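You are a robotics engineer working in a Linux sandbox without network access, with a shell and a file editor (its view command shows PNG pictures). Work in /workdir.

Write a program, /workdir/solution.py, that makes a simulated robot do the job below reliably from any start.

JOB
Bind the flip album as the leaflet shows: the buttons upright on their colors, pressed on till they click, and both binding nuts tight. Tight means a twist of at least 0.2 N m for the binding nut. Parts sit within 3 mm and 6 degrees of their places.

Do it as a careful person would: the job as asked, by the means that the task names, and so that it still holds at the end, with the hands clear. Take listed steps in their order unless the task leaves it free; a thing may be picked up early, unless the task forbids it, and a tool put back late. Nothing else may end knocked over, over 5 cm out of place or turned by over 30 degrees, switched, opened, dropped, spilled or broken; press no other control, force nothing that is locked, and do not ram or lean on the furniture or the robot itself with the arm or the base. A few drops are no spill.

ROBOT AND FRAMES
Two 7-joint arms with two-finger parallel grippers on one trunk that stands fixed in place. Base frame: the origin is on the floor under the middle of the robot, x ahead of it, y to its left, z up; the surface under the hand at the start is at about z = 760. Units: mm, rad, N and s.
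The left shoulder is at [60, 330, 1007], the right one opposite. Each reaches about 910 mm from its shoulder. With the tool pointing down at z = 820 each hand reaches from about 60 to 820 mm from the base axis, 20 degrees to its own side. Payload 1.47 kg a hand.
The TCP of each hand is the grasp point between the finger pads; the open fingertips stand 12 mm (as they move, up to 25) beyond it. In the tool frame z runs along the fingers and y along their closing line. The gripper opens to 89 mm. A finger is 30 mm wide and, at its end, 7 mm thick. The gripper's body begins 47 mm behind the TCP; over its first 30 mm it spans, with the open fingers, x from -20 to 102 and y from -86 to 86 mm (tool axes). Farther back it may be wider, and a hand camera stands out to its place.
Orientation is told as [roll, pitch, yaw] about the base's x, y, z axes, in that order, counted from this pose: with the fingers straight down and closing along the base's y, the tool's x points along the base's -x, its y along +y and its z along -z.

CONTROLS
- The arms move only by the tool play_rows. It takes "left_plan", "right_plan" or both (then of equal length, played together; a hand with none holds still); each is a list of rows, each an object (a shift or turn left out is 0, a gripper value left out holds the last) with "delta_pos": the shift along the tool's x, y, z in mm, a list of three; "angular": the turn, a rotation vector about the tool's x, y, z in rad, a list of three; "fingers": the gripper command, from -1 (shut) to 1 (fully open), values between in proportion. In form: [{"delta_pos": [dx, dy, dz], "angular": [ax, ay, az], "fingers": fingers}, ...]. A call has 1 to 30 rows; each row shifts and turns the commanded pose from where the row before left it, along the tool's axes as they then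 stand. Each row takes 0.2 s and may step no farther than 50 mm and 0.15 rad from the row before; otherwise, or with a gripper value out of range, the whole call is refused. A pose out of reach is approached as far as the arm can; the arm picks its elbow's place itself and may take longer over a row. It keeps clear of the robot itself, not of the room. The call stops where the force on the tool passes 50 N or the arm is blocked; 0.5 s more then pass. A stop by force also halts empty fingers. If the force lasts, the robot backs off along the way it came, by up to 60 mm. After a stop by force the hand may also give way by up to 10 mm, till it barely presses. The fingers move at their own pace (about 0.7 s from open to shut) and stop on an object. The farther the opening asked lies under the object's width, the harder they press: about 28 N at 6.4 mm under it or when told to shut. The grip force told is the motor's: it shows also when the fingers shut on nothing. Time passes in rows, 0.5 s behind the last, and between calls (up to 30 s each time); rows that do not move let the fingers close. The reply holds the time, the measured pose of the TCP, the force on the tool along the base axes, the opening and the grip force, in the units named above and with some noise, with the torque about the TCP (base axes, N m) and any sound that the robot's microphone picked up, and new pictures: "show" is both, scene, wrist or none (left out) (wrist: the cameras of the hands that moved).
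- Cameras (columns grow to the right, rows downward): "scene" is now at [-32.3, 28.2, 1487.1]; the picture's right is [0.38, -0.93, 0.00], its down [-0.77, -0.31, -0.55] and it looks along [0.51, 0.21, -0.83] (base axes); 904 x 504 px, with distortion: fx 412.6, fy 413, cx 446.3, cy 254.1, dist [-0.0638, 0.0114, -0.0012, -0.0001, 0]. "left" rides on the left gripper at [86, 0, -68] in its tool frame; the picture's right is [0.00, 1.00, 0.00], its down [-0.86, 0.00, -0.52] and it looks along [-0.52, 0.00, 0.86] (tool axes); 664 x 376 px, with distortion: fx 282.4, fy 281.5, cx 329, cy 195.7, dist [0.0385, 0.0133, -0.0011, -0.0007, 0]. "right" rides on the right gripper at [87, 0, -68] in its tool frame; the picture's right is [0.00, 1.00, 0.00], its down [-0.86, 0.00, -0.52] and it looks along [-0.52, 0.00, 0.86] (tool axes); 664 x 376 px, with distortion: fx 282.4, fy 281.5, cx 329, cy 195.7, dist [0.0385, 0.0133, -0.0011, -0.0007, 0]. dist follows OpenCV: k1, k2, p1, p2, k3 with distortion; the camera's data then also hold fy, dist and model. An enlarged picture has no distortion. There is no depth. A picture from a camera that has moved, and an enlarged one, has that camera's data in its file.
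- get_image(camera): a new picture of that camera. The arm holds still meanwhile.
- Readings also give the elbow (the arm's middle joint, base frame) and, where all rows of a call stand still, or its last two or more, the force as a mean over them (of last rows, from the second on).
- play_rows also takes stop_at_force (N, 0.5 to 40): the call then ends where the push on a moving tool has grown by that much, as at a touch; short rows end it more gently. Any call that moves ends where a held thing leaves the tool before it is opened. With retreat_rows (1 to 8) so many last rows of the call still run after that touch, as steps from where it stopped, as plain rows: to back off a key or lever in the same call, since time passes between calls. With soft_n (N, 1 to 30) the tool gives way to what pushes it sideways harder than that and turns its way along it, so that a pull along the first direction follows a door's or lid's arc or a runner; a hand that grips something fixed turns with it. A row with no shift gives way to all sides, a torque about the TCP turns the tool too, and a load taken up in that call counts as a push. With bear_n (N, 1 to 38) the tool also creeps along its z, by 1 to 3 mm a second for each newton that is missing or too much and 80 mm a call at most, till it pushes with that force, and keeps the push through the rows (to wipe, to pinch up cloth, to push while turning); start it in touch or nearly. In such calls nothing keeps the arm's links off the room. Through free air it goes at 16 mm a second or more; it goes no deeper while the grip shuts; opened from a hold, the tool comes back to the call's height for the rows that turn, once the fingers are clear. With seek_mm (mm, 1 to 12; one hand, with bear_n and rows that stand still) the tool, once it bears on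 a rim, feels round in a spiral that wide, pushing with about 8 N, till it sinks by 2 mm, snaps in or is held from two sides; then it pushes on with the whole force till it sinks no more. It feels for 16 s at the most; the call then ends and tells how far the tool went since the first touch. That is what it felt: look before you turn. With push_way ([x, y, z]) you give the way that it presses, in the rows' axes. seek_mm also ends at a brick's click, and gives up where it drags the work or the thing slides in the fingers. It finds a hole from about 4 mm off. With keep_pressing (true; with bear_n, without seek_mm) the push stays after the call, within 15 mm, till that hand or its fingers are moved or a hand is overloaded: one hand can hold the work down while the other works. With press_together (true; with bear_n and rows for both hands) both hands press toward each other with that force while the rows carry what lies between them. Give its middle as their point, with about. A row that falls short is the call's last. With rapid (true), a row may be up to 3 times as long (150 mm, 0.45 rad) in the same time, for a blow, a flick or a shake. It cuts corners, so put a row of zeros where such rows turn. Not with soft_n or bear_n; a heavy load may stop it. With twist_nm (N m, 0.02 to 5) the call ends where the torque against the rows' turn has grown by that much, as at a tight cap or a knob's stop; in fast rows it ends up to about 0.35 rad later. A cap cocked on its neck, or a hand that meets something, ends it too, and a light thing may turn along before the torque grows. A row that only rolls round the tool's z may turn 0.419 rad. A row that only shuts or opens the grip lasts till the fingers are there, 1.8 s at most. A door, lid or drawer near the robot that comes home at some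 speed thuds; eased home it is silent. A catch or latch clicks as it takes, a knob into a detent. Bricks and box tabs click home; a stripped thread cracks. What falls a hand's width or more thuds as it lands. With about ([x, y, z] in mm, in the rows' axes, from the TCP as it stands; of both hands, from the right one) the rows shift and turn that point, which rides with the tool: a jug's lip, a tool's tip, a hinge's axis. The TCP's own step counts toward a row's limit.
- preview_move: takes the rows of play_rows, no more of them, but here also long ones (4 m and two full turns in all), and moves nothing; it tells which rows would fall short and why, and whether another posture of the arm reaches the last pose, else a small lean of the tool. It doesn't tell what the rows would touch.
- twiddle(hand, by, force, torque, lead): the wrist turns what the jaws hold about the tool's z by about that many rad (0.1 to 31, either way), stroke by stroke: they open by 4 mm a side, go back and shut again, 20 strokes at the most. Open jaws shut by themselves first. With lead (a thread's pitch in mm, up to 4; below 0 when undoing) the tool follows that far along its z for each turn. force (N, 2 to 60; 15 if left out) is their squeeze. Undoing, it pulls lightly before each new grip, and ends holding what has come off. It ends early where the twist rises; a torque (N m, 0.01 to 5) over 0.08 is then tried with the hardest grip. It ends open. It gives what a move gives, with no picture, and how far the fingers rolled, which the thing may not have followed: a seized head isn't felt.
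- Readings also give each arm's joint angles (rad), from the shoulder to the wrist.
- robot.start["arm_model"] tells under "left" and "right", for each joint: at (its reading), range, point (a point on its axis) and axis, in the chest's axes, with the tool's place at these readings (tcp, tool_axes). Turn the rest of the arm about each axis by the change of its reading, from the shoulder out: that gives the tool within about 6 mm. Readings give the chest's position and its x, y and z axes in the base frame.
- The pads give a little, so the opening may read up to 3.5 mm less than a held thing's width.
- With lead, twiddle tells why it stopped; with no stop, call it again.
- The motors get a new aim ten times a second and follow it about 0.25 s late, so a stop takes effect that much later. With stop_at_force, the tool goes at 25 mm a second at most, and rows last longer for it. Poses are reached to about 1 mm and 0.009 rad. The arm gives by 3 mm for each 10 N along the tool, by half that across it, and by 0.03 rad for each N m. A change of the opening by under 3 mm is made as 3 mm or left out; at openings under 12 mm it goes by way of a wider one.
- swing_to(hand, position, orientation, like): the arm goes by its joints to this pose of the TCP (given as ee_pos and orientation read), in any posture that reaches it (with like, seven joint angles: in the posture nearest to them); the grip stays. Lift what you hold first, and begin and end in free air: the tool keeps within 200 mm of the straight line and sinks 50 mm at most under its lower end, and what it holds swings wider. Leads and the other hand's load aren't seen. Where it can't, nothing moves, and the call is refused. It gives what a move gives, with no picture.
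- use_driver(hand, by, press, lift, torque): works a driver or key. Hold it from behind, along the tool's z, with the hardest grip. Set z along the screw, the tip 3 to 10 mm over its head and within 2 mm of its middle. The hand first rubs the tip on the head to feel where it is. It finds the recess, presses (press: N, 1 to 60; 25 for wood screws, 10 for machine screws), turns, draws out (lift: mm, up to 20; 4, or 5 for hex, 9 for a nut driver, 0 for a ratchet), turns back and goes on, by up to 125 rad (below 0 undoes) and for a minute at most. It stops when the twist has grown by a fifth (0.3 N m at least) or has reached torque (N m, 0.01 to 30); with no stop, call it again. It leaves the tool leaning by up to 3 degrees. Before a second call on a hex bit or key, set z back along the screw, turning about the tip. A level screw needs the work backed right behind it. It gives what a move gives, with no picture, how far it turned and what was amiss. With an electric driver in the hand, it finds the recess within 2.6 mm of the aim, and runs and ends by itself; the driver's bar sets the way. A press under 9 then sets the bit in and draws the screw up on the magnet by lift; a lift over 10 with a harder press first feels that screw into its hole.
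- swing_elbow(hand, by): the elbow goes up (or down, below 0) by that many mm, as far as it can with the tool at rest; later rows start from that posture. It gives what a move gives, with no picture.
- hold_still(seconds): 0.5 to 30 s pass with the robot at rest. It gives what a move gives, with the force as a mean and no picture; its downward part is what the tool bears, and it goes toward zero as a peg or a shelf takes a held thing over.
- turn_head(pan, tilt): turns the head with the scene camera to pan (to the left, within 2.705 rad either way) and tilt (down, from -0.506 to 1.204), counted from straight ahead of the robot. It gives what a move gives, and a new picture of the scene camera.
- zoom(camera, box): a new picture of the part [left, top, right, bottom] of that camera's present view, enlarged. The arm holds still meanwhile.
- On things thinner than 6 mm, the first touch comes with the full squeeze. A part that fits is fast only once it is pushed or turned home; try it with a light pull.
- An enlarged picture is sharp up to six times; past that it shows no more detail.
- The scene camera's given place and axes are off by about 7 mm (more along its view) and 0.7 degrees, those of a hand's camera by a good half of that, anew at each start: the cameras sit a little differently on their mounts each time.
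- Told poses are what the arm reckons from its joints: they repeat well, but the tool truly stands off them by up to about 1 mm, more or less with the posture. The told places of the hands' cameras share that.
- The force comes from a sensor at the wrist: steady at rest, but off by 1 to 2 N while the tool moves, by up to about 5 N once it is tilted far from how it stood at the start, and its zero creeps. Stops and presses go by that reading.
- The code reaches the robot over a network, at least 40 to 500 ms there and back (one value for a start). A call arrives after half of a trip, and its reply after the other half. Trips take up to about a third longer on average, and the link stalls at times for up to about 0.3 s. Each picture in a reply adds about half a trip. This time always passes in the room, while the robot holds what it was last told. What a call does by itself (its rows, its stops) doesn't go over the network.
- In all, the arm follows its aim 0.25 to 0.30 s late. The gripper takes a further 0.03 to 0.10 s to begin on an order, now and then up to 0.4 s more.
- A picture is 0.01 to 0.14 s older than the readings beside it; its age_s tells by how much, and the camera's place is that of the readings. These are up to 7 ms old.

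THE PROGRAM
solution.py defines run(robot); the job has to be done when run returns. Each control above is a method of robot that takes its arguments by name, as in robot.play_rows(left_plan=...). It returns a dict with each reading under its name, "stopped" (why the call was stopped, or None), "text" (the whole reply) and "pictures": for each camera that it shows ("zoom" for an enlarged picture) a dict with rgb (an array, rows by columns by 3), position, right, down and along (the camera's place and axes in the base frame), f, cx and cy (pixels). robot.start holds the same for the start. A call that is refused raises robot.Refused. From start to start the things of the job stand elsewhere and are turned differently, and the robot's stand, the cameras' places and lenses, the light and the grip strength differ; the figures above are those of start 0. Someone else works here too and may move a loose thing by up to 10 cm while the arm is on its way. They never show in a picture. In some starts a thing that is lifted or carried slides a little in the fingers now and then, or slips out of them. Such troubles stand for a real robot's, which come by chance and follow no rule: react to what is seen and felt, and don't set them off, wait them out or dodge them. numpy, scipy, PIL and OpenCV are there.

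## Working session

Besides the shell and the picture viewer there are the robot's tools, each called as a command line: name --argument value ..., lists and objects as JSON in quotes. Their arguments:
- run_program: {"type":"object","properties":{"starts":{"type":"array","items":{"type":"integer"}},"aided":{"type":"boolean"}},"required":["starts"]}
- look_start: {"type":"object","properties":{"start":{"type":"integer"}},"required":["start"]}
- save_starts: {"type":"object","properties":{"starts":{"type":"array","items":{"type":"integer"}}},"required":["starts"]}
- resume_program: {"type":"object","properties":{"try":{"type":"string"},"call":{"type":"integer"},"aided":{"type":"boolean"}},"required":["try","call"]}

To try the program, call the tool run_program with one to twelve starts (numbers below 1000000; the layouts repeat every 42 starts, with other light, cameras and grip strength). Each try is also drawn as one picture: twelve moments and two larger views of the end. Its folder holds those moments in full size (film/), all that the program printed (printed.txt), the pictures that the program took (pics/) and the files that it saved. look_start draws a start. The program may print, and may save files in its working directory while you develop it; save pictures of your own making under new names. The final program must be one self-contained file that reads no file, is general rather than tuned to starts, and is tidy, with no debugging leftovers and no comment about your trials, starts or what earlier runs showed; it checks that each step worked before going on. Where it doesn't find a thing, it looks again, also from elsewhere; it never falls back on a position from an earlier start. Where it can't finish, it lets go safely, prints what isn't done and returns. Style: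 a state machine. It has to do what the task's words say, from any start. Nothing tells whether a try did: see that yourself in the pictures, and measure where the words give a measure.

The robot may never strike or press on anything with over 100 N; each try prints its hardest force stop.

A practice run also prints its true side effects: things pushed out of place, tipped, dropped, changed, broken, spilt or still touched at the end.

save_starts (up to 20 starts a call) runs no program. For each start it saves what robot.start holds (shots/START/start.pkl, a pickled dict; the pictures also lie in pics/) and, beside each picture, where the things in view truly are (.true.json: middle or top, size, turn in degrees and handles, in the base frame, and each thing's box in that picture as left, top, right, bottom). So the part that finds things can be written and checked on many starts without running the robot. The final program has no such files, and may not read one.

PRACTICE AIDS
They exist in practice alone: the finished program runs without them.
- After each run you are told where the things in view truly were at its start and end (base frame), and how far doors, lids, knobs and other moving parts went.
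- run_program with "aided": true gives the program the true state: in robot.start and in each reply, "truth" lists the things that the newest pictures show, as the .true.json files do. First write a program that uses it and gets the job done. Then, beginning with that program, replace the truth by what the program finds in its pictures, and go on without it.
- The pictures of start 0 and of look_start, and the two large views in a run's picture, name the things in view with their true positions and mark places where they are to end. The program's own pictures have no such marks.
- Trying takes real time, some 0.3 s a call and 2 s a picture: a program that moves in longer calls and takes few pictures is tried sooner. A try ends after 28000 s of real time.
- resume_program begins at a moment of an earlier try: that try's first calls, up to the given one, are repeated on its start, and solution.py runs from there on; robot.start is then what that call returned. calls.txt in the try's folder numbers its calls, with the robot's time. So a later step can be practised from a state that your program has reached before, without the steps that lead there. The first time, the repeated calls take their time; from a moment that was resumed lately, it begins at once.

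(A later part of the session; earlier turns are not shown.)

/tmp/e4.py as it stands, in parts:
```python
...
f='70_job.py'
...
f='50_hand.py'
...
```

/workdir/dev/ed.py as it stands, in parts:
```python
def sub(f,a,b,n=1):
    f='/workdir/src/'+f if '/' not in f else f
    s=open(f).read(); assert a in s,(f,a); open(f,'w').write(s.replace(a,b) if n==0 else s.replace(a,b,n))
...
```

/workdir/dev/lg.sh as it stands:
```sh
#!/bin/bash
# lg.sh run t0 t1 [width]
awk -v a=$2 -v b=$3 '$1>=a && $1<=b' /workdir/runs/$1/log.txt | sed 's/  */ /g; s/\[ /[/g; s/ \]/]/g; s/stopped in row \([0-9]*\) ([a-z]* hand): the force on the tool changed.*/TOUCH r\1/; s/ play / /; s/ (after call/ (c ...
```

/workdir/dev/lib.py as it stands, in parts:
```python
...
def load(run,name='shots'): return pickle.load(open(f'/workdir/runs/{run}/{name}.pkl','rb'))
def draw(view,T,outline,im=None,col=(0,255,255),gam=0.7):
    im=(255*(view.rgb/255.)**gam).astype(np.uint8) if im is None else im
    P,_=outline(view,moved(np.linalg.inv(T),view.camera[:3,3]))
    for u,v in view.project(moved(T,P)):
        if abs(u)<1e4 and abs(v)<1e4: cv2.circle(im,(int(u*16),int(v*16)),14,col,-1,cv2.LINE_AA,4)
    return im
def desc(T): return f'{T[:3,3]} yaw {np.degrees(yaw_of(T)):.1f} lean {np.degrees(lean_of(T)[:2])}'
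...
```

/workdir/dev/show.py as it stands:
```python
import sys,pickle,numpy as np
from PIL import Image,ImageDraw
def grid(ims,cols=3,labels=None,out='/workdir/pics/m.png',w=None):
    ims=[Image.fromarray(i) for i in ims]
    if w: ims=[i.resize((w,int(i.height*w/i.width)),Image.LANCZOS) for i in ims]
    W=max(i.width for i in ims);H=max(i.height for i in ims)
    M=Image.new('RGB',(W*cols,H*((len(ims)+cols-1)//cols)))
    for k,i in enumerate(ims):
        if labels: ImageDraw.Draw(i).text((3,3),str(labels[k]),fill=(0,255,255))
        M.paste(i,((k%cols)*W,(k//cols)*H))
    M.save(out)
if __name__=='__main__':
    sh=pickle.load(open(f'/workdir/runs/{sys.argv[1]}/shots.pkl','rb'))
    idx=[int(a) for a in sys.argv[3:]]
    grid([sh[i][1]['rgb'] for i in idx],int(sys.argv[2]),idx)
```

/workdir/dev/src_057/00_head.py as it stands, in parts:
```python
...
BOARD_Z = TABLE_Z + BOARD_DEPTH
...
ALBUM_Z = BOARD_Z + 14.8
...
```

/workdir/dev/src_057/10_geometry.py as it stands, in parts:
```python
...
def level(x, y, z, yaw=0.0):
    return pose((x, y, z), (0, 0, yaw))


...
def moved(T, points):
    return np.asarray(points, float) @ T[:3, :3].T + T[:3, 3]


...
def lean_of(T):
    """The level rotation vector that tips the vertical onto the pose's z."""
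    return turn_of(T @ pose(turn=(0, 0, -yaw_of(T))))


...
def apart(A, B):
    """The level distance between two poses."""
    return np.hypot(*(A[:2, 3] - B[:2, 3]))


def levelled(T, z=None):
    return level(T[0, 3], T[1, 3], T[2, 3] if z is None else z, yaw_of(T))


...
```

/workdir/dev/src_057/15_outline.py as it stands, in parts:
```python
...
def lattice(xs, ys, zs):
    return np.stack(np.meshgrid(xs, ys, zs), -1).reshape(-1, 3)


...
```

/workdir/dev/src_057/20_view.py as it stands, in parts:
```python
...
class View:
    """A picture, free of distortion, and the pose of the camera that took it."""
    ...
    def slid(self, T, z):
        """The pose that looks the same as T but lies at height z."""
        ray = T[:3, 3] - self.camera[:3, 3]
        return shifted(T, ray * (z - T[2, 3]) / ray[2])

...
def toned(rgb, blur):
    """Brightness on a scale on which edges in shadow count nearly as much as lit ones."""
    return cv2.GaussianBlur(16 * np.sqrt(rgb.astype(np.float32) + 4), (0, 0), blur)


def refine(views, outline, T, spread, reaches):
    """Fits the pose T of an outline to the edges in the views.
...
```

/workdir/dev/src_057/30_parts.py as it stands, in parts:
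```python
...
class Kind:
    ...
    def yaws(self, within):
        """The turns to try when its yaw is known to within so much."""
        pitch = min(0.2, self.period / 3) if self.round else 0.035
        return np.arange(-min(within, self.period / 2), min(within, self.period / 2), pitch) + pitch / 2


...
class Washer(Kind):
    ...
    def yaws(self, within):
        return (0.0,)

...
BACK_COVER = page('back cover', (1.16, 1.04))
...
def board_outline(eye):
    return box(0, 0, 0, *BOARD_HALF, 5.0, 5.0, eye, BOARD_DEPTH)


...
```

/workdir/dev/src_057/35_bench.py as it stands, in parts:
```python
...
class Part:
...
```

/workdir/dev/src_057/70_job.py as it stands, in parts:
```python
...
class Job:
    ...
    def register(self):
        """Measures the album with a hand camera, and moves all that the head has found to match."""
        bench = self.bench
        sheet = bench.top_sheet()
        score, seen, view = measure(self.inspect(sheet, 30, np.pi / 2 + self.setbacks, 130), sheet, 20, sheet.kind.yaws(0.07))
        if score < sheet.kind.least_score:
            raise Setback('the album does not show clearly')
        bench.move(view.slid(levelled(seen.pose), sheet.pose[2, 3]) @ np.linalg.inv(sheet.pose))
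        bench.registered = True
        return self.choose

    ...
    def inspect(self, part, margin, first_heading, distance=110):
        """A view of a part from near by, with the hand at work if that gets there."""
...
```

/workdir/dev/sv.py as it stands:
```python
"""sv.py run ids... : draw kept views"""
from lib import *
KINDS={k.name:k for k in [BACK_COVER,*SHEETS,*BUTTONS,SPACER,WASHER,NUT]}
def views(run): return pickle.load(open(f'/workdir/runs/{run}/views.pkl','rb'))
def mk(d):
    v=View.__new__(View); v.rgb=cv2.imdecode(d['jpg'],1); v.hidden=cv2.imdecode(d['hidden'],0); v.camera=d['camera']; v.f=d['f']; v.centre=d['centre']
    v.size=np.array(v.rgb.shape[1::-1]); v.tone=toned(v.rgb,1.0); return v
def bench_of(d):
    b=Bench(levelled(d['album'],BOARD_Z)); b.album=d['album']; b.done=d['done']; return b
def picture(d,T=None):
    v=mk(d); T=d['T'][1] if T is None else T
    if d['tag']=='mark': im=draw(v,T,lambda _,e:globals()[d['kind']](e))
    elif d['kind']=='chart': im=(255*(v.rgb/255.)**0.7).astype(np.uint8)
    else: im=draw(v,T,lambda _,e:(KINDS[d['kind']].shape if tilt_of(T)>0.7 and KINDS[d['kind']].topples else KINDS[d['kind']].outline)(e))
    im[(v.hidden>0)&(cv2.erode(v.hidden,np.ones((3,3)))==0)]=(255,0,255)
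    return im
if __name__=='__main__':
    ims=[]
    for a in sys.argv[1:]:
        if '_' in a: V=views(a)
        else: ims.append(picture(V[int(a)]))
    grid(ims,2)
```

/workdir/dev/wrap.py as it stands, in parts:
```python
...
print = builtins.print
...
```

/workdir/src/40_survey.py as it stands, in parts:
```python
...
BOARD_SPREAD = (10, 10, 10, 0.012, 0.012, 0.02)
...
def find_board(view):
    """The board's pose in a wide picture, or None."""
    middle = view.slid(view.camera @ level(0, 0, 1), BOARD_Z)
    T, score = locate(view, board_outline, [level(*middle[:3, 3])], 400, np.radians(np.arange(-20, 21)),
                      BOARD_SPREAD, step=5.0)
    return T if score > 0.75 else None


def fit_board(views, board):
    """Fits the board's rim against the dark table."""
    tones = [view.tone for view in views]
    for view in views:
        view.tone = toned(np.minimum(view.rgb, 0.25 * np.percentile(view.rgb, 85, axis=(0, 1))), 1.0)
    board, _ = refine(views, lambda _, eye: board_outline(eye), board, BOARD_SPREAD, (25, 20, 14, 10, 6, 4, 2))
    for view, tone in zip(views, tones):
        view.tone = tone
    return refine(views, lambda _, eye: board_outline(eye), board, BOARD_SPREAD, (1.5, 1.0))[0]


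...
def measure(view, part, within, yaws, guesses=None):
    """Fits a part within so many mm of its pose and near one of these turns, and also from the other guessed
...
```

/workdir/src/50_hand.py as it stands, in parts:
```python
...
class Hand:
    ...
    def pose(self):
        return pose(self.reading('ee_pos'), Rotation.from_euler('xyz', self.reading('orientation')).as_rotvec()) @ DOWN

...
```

```bash
cd /workdir && dev/lg.sh 058_start111 0 100 190 | grep -v " c[0-9]* [lr] " | head -60; cat runs/058_start111/printed.txt | head -3
```

```text
 0.0 SURVEY step -1 (c 0)
 4.9 c2 swin l 0 [330. 539.9 1060.2] [0. 0. 1.8] F [0. 0.2 0.2] w 88.9 0.2 
 10.1 c4 swin r 0 [330.4 -540.1 1059.3] [-0. -0. -1.8] F [-0.2 -0.1 -0.1] w 88.9 0.1 
 10.1 sightings#0 15 of 18 missing ['green page', 'purple page', 'orange page']
 10.1 ghost button 0.95 [128.71 -145.95 7.58] yaw 32.7 lean [0.8 0.5] tilt 1
 10.1 pumpkin button 0.94 [-126.11 -105.6 12.73] yaw 34.1 lean [4.3 -31.8] tilt 32
 10.1 washer 0.78 [-73.46 22.46 4.41] yaw -0.1 lean [-0.1 -2.2] tilt 2
 10.1 washer 0.78 [-73.67 -40.68 4.78] yaw -0.1 lean [-0.1 -1.2] tilt 1
 10.1 bat button 0.83 [-46.29 -40.85 14.22] yaw -108.9 lean [-1. 1.5] tilt 2
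 10.1 nut 0.76 [21.08 -233.99 21.61] yaw 5.5 lean [0.7 0.] tilt 1
 10.1 nut 0.66 [125.14 22.68 15.97] yaw -4.4 lean [1.8 -1.2] tilt 2
 10.1 cat button 0.85 [60.67 51.54 13.07] yaw -171.0 lean [1.2 0.8] tilt 1
 10.1 REGISTER step 0 (c 9)
 39.3 measure#4 back cover 0.78 shift [-12.23 -19.3 2.71] turn [-2.27 -2.89 0.25] [574.81 229.45 783.51] yaw 0.4 lean [-2.3 -2.9] 
 39.3 CHOOSE step 0 (c 18)
 39.3 plan spacer left BIND gap 12 w 14 G [0. 4. 18.96] yaw 90.0 lean [-10.3 0.] tool [622.28 -110.85 799.96] yaw 91.3 lean [-10.3 -0.2] goal [594.57 230.22 786.8] yaw 0.4 lean [0. 0.] cpu 0
 39.3 LOOK step 0 (c 18)
 44.4 measure#5 spacer 0.58 shift [-3.68 11.99 -1.61] tilt 1 [618.7 -102.88 779.39] yaw 0.0 lean [0.5 0.1] | err [-0.31 -12.85 -1.61] true yaw -90.0 tilt 0
 48.8 measure#6 spacer 0.58 shift [-6.87 8.19 -9.37] tilt 9 [615.94 -106.63 771.59] yaw 0.0 lean [-0.4 8.5] | err [-3.5 -16.65 -9.37] true yaw -90.0 tilt 0
 48.8 !! SETBACK the spacer is not where it was seen
 48.8 RECOVER step 0 (c 22)
 48.8 SEARCH step 0 (c 22)
 53.3 sightings#7 1 of 2 missing ['spacer']
 53.3 spacer 0.78 [-91.51 -321.09 12.17] yaw 0.4 lean [-1.4 -0.] tilt 1
 57.0 measure#9 spacer 0.94 shift [1.2 1.09 3.25] tilt 0 [486.41 -90.53 781.42] yaw -0.0 lean [0.3 0.3] | err [-0.6 -0.52 0.42] true yaw -90.0 tilt 0
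 57.0 CHOOSE step 0 (c 26)
 57.0 plan spacer left RELAY gap 12 w 14 G [0. 0. 19.32] yaw 90.0 lean [0. 0.] tool [534.54 -111.82 800.32] yaw 92.6 lean [0. 0.] goal [655.07 155.62 772.] yaw 0.4 lean [0. 0.] cpu 1.6
 57.0 LOOK step 0 (c 26)
 65.1 measure#10 spacer 0.70 shift [-3.52 18.61 1.35] tilt 2 [531.08 -93.32 782.35] yaw -0.2 lean [2.2 1.2] | err [0.02 -3.21 1.35] true yaw -90.0 tilt 0
 69.5 measure#11 spacer 0.50 shift [-5.3 13.7 -2.61] tilt 0 [529.24 -98.12 778.39] yaw 0.0 lean [0. 0.] | err [-1.76 -8.12 -2.61] true yaw -90.0 tilt 0
 69.5 !! SETBACK the spacer is not where it was seen
 69.5 RECOVER step 0 (c 30)
 69.5 SEARCH step 0 (c 30)
 74.0 sightings#12 2 of 2 missing []
 74.0 spacer 0.92 [90.2 -318.6 7.87] yaw 1.2 lean [3. 0.2] tilt 3
 74.0 spacer 0.89 [-45.84 -318.32 9.97] yaw -0.5 lean [1.8 -0.3] tilt 2
 77.8 measure#14 spacer 0.86 shift [-3.74 -3.25 10.91] tilt 8 [662.73 -90.91 784.75] yaw -0.0 lean [-1.7 -7.9] | err [0.14 -1. 3.78] true yaw -90.0 tilt 0
 77.8 CHOOSE step 0 (c 34)
 77.8 plan spacer left BIND gap 12 w 14 G [0. 8. 20.32] yaw 90.0 lean [0. 0.] tool [659.51 -83.32 808.64] yaw 90.0 lean [-1.7 -7.9] goal [594.57 230.22 786.8] yaw -179.6 lean [0. 0.] cpu 0.0
 77.8 PICK step 0 (c 34)
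 91.2 !! SETBACK the fingers did not get hold of the spacer
 91.2 RECOVER step 0 (c 40)
 92.8 CHOOSE step 0 (c 41)
 92.8 plan spacer left BIND gap 12 w 14 G [0. 8. 20.32] yaw 90.0 lean [0. 0.] tool [659.51 -83.32 808.64] yaw 90.0 lean [-1.7 -7.9] goal [594.57 230.22 786.8] yaw -179.6 lean [0. 0.] cpu 0.0
 92.8 LOOK step 0 (c 41)
 94.8 measure#15 spacer 0.86 shift [1.69 1.04 -5.09] tilt 8 [663.96 -90.84 783.66] yaw -0.6 lean [-2.6 -8.] | err [-0.62 -0.97 2.7] true yaw -90.0 tilt 0
 94.8 CHOOSE step 0 (c 43)
 94.8 plan spacer right RELAY gap 6 w 14 G [-0. -30. 21.32] yaw 90.0 lean [0. 0.] tool [660.61 -119.83 806.09] yaw 89.4 lean [-2.6 -8.] goal [565.37 110.02 772.] yaw 90.4 lean [0. 0.] cpu 1.
 94.8 LOOK step 0 (c 43)
Not done: spacer, orange page, spacer, front cover, pumpkin button, ghost button, cat button, bat button, washer, washer, nut, nut
```

```bash
cd /workdir/dev && python sv.py 058_start111 0 1 2 3
```

```text
(no output)
```

View /workdir/pics/m.png

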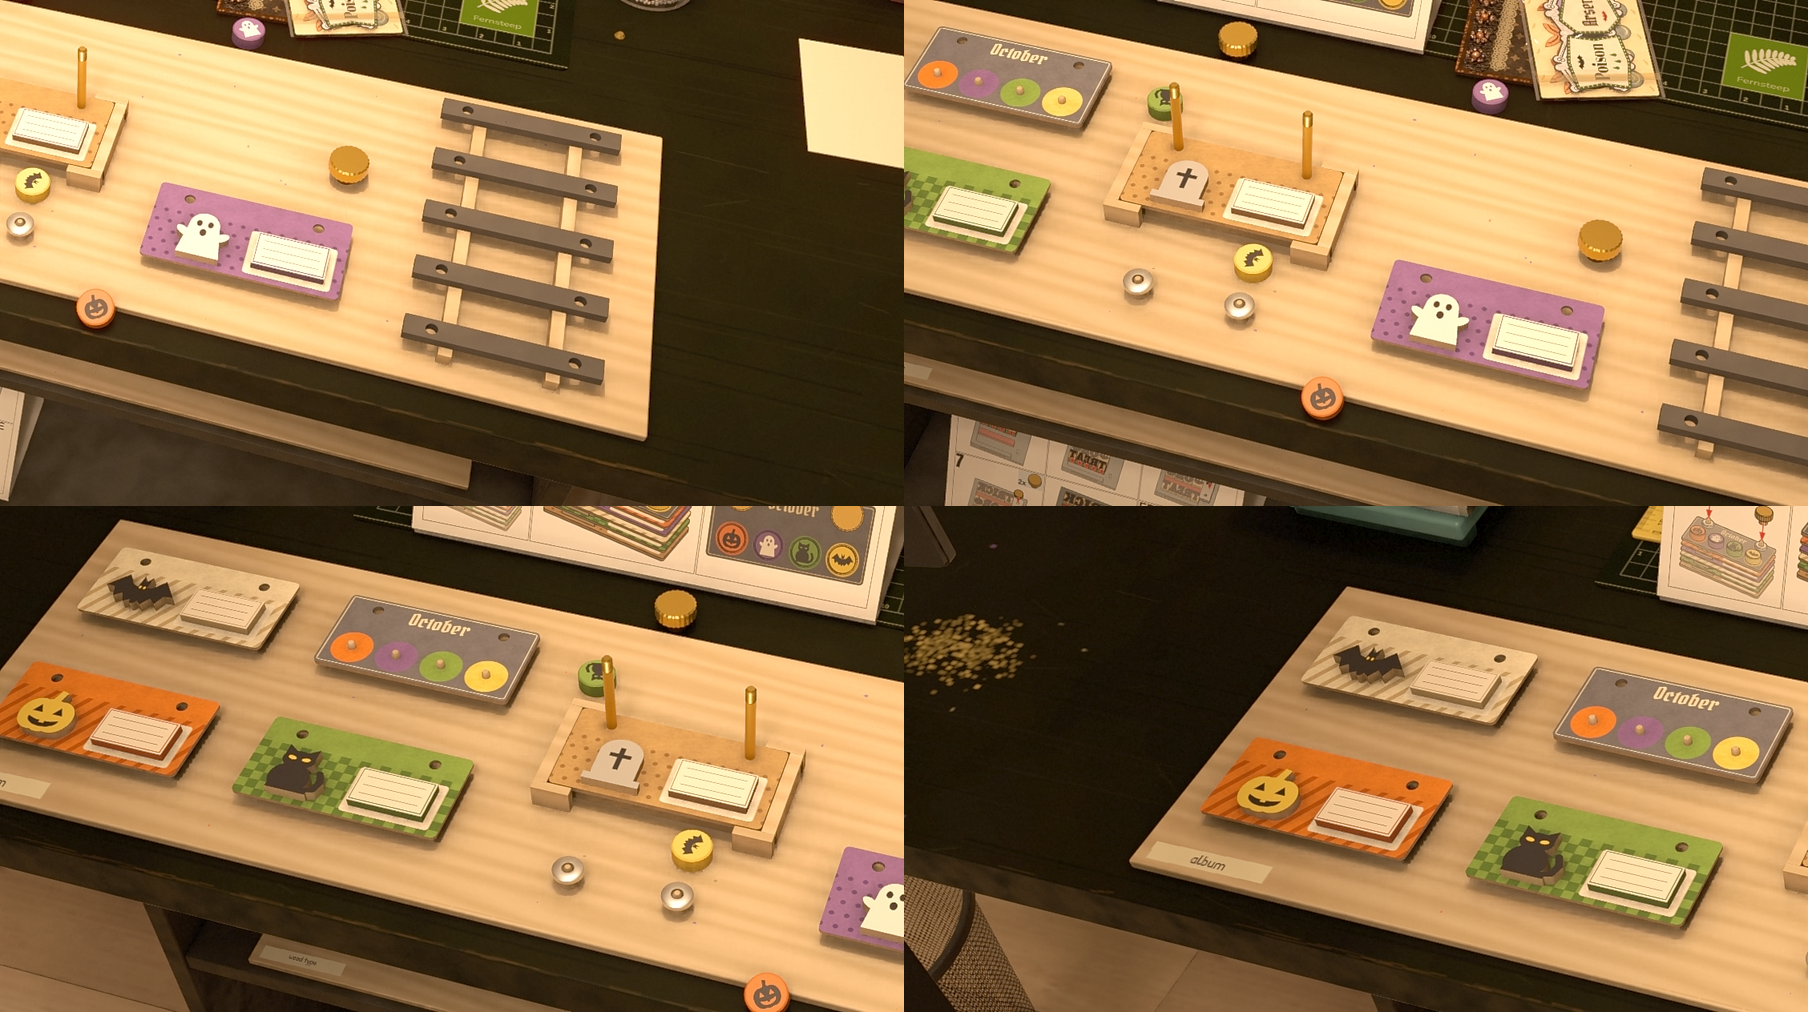

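```bash
cd /workdir && ls runs/058_start111/pics | head -14; cat runs/058_start111/pics/$(ls runs/058_start111/pics | grep json | head -5 | tail -1) | head -c 700; echo; grep -l "json" dev/*.py | head; grep -h "back cover" runs/05[3-8]*/log.txt | grep measure#4 | awk '{gsub(/[\[\]]/," "); print $5,$7,$8,$9}' | tr '\n' ';'
```

```text
000_left.json
000_left.png
000_right.json
000_right.png
000_scene.json
000_scene.png
006_scene.json
006_scene.png
007_zoom.json
007_zoom.png
008_zoom.json
008_zoom.png
009_zoom.json
009_zoom.png
{"position": [-24.3, 23.9, 1494.5], "right": [0.294, -0.9558, 0.0], "down": [-0.7419, -0.2282, -0.6305], "along": [0.6027, 0.1854, -0.7762], "f": 1446.2, "cx": 47.3, "cy": 189.8, "age_s": 0.046}
dev/tt.py
0.77 -1.72 1.28 2.07;0.73 16.88 -4.29 1.26;0.79 16.59 4.77 1.5;0.86 -12.52 -7.14 1.06;0.81 -4.17 -8.95 1.55;0.77 0.61 2.52 1.56;0.80 -8.62 -6.97 3.09;0.81 6.68 -10.38 1.57;0.83 -1.05 -9.14 0.13;0.82 -5.19 -5.89 1.91;0.80 1.26 -1.26 0.72;0.79 1.44 9.35 1.06;0.82 -9.82 -5.64 1.75;0.87 -7.43 2.62 0.84;0.73 17.58 -4.2 1.76;0.80 -1.39 8.19 0.9;0.81 8.72 -3.17 0.92;0.82 3.12 4.7 0.47;0.80 7.01 3.09 2.01;0.82 7.59 -1.23 2.39;0.81 8.68 3.29 0.72;0.84 2.57 -8.39 1.31;0.80 3.23 -9.74 0.66;0.78 3.69 -0.74 2.06;0.82 0.77 2.25 0.86;0.81 -2.01 -11.52 1.28;0.80 7.5 3.02 1.75;0.77 11.07 3.41 1.72;0.86 -4.41 -6.56 0.98;0.83 1.67 -14.96 2.16;0.82 -1.14 -0.87 0.74;0.80 4.41 -3.11 0.2;0.76 -11.55 11.21 0.33;0.73 -8.44 -17.03 0.85;0.86 2.3 -3.73 0.68;0.80 -11.24 11.37 1.15;0.79 2.21 -4.17 1.12;0.78 -12.23 -19.3 2.71;
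```

```bash
cd /workdir/dev && cat ../runs/058_start111/pics/006_scene.json; echo; cat > x3.py <<'E'
from lib import *
import json,os
def pic(f):
    d=json.load(open(f+'.json')); d['rgb']=cv2.imread(f+'.png')[...,::-1]; return d
def head(run):
    fs=sorted(f[:-5] for f in glob.glob(f'/workdir/runs/{run}/pics/*.json'))[:12]
    sc=[f for f in fs if f.endswith('scene')][1]; zs=[f for f in fs if f.endswith('zoom')][:4]
    return View(pic(sc)),[View(pic(z)) for z in zs]
if __name__=='__main__':
    wide,vs=head(sys.argv[1])
    b0=find_board(wide); print(desc(b0))
    b=fit_board(vs,b0); print(desc(b), refine(vs,lambda _,e:board_outline(e),b,BOARD_SPREAD,(1.0,))[1])
    grid([draw(v,b,lambda _,e:board_outline(e),draw(v,b0,lambda _,e:board_outline(e),col=(255,0,255))) for v in (vs[0],vs[3])],2)
E
python x3.py 058_start111
```

```text
{"position": [-24.3, 23.9, 1494.5], "right": [0.2941, -0.9558, 0.0], "down": [-0.7419, -0.2283, -0.6305], "along": [0.6026, 0.1854, -0.7762], "f": 376.8, "cx": 446.3, "cy": 254.1, "fy": 377.1, "dist": [-0.0638, 0.0114, -0.0012, -0.0001, 0], "model": "radial", "age_s": 0.038}
[586.25 250.99 764.7 ] yaw 0.1 lean [-0.44 -2.65]
[587.04 248.75 761.49] yaw 0.1 lean [-0.34 -2.73] 0.8817600193869304
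```

View /workdir/pics/m.png

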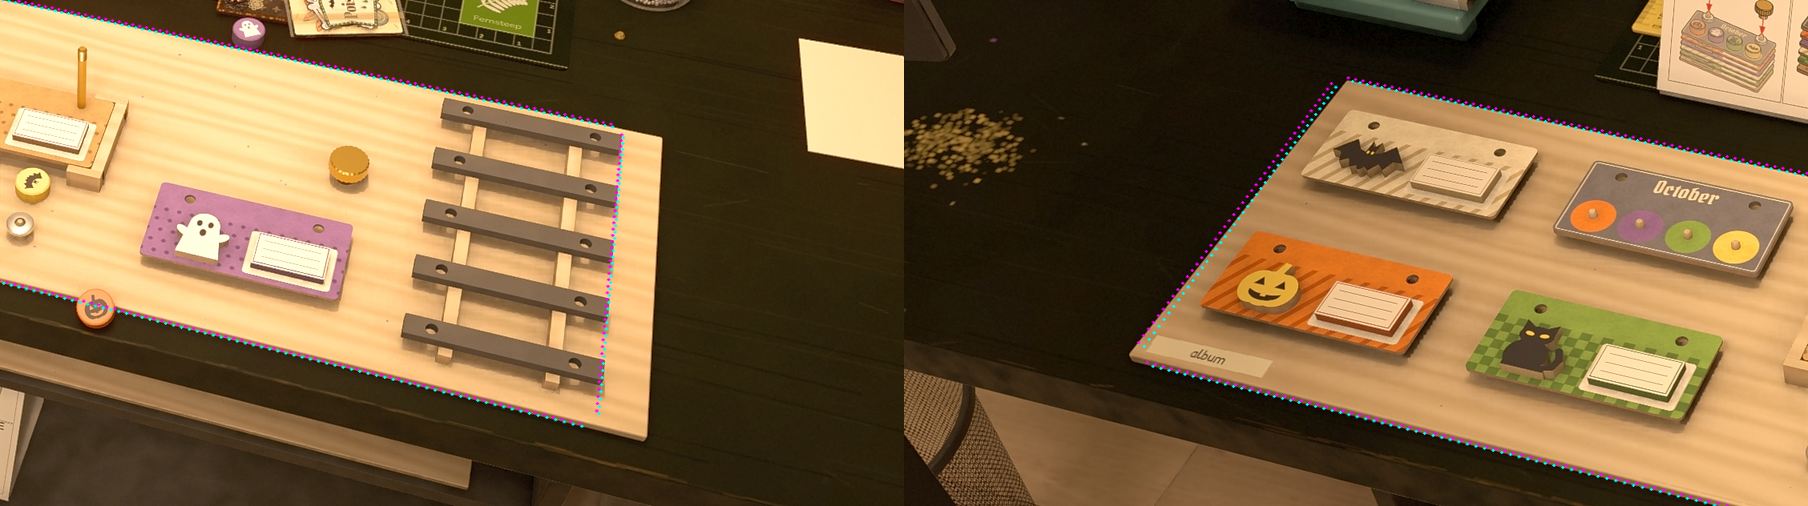

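```bash
cd /workdir/dev && cat > x4.py <<'E'
from x3 import *
runs={}
for d in sorted(glob.glob('/workdir/runs/0[3-5]*_start*')):
    n=d.split('/')[-1]
    try:
        fs=sorted(os.path.basename(f) for f in glob.glob(d+'/pics/*.json'))[:9]
        if [f[4:-5] for f in fs[3:8]]==['scene']+['zoom']*4: runs[int(n.split('start')[1])]=n
    except Exception: pass
if __name__=='__main__':
    print(len(runs)); out={}
    t0=time.time()
    for s,n in sorted(runs.items()):
        wide,vs=head(n); b0=find_board(wide)
        if b0 is None: print(n,'none'); continue
        b=fit_board(vs,b0); sc=refine(vs,lambda _,e:board_outline(e),b,BOARD_SPREAD,(1.0,))[1]
        out[s]=(n,b,sc,np.abs((np.linalg.inv(b)@b0)[:3,3]).max())
    pickle.dump(out,open('boards.pkl','wb')); print(time.time()-t0)
    print(np.percentile([v[2] for v in out.values()],[0,2,5,25,50,100]))
    for s,v in sorted(out.items(),key=lambda kv:kv[1][2])[:8]: print(v[0],desc(v[1]),f'{v[2]:.2f} {v[3]:.1f}')
    print(np.std([np.degrees(lean_of(v[1])) for v in out.values()],0), np.std([v[1][2,3] for v in out.values()]), np.percentile([v[3] for v in out.values()],[50,90,100]))
E
timeout 570 python x4.py
```

```text
72
46.34186816215515
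[0.88 0.91 0.96 0.97 0.98 0.99]
057_start107 [533.07 202.18 760.12] yaw 0.3 lean [ 0.23 -2.83] 0.88 3.1
058_start111 [587.04 248.75 761.49] yaw 0.1 lean [-0.34 -2.73] 0.88 3.3
043_start3 [420.8  237.46 752.34] yaw 0.5 lean [-0.25  0.5 ] 0.95 1.5
047_start58 [518.49  82.18 773.24] yaw 0.2 lean [ 0.14 -0.08] 0.96 2.3
053_start89 [624.76  76.01 757.38] yaw 0.2 lean [-0.35  0.51] 0.96 2.2
040_start47 [634.41  70.99 780.45] yaw 0.4 lean [-0.81 -0.89] 0.96 1.9
034_start16 [523.62  81.96 769.18] yaw 0.4 lean [0.63 0.33] 0.96 1.4
043_start5 [630.26  83.69 778.13] yaw 0.5 lean [ 0.04 -0.04] 0.96 1.7
[0.4  0.64 0.  ] 8.082565900058517 [ 1.92  2.81 14.89]
```

```bash
cd /workdir && grep -H "sightings#0 " runs/04[3-9]*/log.txt runs/05*/log.txt | grep "of 18" | awk '{print $4}' | sort | uniq -c; grep -H "sightings#0 " runs/04[3-9]*/log.txt runs/05*/log.txt | grep "of 18" | grep -v "18 of" | cut -c1-150
PYTHONPATH=dev python - <<'E'
from ed import *
sub('40_survey.py', '''    """Fits the board's rim against the dark table."""
    tones = [view.tone for view in views]
    for view in views:
        view.tone = toned(np.minimum(view.rgb, 0.25 * np.percentile(view.rgb, 85, axis=(0, 1))), 1.0)
    board, _ = refine(views, lambda _, eye: board_outline(eye), board, BOARD_SPREAD, (25, 20, 14, 10, 6, 4, 2))
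    for view, tone in zip(views, tones):
        view.tone = tone
    return refine(views, lambda _, eye: board_outline(eye), board, BOARD_SPREAD, (1.5, 1.0))[0]
''', '''    """Fits the board's rim against the dark table. A row of parts can look like an end of the board, so the fit
    begins at several places along it, and the best one counts."""
    def fits(guesses, reaches):
        return [refine(views, lambda _, eye: board_outline(eye), T, BOARD_SPREAD, reaches) for T in guesses]

    tones = [view.tone for view in views]
    for view in views:
        view.tone = toned(np.minimum(view.rgb, 0.25 * np.percentile(view.rgb, 85, axis=(0, 1))), 1.0)
    rough = fits([board, *(levelled(board) @ level(0, y, 0) for y in (-30, -15, 15, 30))], (25, 20, 14, 10, 6, 4, 2))
    for view, tone in zip(views, tones):
        view.tone = tone
    return max(fits([T for T, _ in rough], (1.5, 1.0)), key=lambda fit: fit[1])[0]
''')
E
cd dev; cat > x5.py <<'E'
from x4 import *
ref=pickle.load(open('boards.pkl','rb')); rng=np.random.default_rng(int(sys.argv[1])); bad=0; N=0; t0=time.time()
for s,n in sorted(runs.items()):
    if s%2!=int(sys.argv[1])%2: continue
    wide,vs=head(n); cams=[v.camera.copy() for v in [wide]+vs]
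    b=fit_board(vs,find_board(wide)); sc=refine(vs,lambda _,e:board_outline(e),b,BOARD_SPREAD,(1.0,))[1]
    d=np.abs(moved(b,lattice([-114,114],[-405,405],[0]))-moved(ref[s][1],lattice([-114,114],[-405,405],[0]))).max()
    if d>1.5 or sc<0.94: print(n,'now',desc(b),f'{sc:.2f} moved {d:.1f}')
    for k in range(4):
        c=cams[0]; E=pose(c[:3,3]+rng.normal(0,1,3)*(7,7,10),rng.normal(0,0.012,3))@pose(-c[:3,3]); E=E@np.linalg.inv(pose(*np.split(np.r_[0,0,0,0,0,0.],2)))
        # remove the start's own error first, so that the added one stands alone
        own=levelled(b,BOARD_Z)@np.linalg.inv(b); E=pose((own@c)[:3,3]+rng.normal(0,1,3)*(8,8,11),rng.normal(0,0.014,3))@pose(-(own@c)[:3,3])@own
        for v,cc in zip([wide]+vs,cams): v.camera=E@cc
        b0=find_board(wide); N+=1
        if b0 is None: print(n,k,'none',desc(E@b)); bad+=1; continue
        b1=np.linalg.inv(E)@fit_board(vs,b0)
        d=np.abs(moved(b,lattice([-114,114],[-405,405],[0]))-moved(b1,lattice([-114,114],[-405,405],[0]))).max()
        if d>2.5: print(n,k,f'off {d:.1f}',desc(E@b)); bad+=1
print(bad,N,time.time()-t0)
E
(OMP_NUM_THREADS=1 timeout 560 python x5.py 0 > x5a.txt &  OMP_NUM_THREADS=1 timeout 560 python x5.py 1 > x5b.txt; wait); cat x5a.txt x5b.txt
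```

```text
      1 15
      1 16
      1 17
     48 18
runs/055_start21/log.txt:    9.3    sightings#0 17 of 18 missing ['nut']
runs/057_start107/log.txt:    9.2    sightings#0 16 of 18 missing ['spacer']
runs/058_start111/log.txt:   10.1    sightings#0 15 of 18 missing ['green page', 'purple page', 'orange page']
0 144 201.5106339454651
057_start107 now [516.66 184.36 783.06] yaw 0.3 lean [ 0.21 -0.17] 0.97 moved 28.3
058_start111 now [568.38 229.31 785.14] yaw 0.1 lean [-0.35 -0.25] 0.99 moved 28.7
0 144 208.33991026878357
```

```bash
cd /workdir && PYTHONPATH=dev python - <<'E'
from ed import *
sub('70_job.py', """        score, seen, view = measure(self.inspect(sheet, 30, np.pi / 2 + self.setbacks, 130), sheet, 20, sheet.kind.yaws(0.07))
""", """        view = self.inspect(sheet, 40, np.pi / 2 + self.setbacks, 130)
        score, seen, _ = measure(view, sheet, 32 + 3 * self.setbacks, sheet.kind.yaws(0.07))
""")
E
cd dev; cat > x6.py <<'E'
from sv import *
import os
rng=np.random.default_rng(0); bad=N=0; sc=[]
for run in sorted(glob.glob('/workdir/runs/05[3-8]_*')):
    if not os.path.exists(run+'/views.pkl'): continue
    name=run.split('/')[-1]; V=views(name)
    for d in V[:6]:
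        if d['tag']=='measure' and d['kind']=='back cover':
            v=mk(d); ref=v.slid(levelled(d['T'][1]),ALBUM_Z)
            for k in range(3):
                g=ref@level(*rng.uniform(-31,31,2),0,rng.normal(0,0.02))
                s,seen,_=measure(v,Part(BACK_COVER,g),32,BACK_COVER.yaws(0.07)); N+=1; sc.append(s)
                e=apart(v.slid(levelled(seen.pose),ALBUM_Z),ref)
                if e>1.5 or s<0.7: bad+=1; print(name,f'{s:.2f} {e:.1f}')
print(bad,N,np.percentile(sc,[0,5,50]))
E
timeout 560 python x6.py; cd ..; ./build.sh
```

```text
054_start102 0.70 0.6
057_start107 0.82 6.0
057_start107 0.78 5.8
057_start107 0.82 5.9
4 111 [0.7  0.74 0.81]
```

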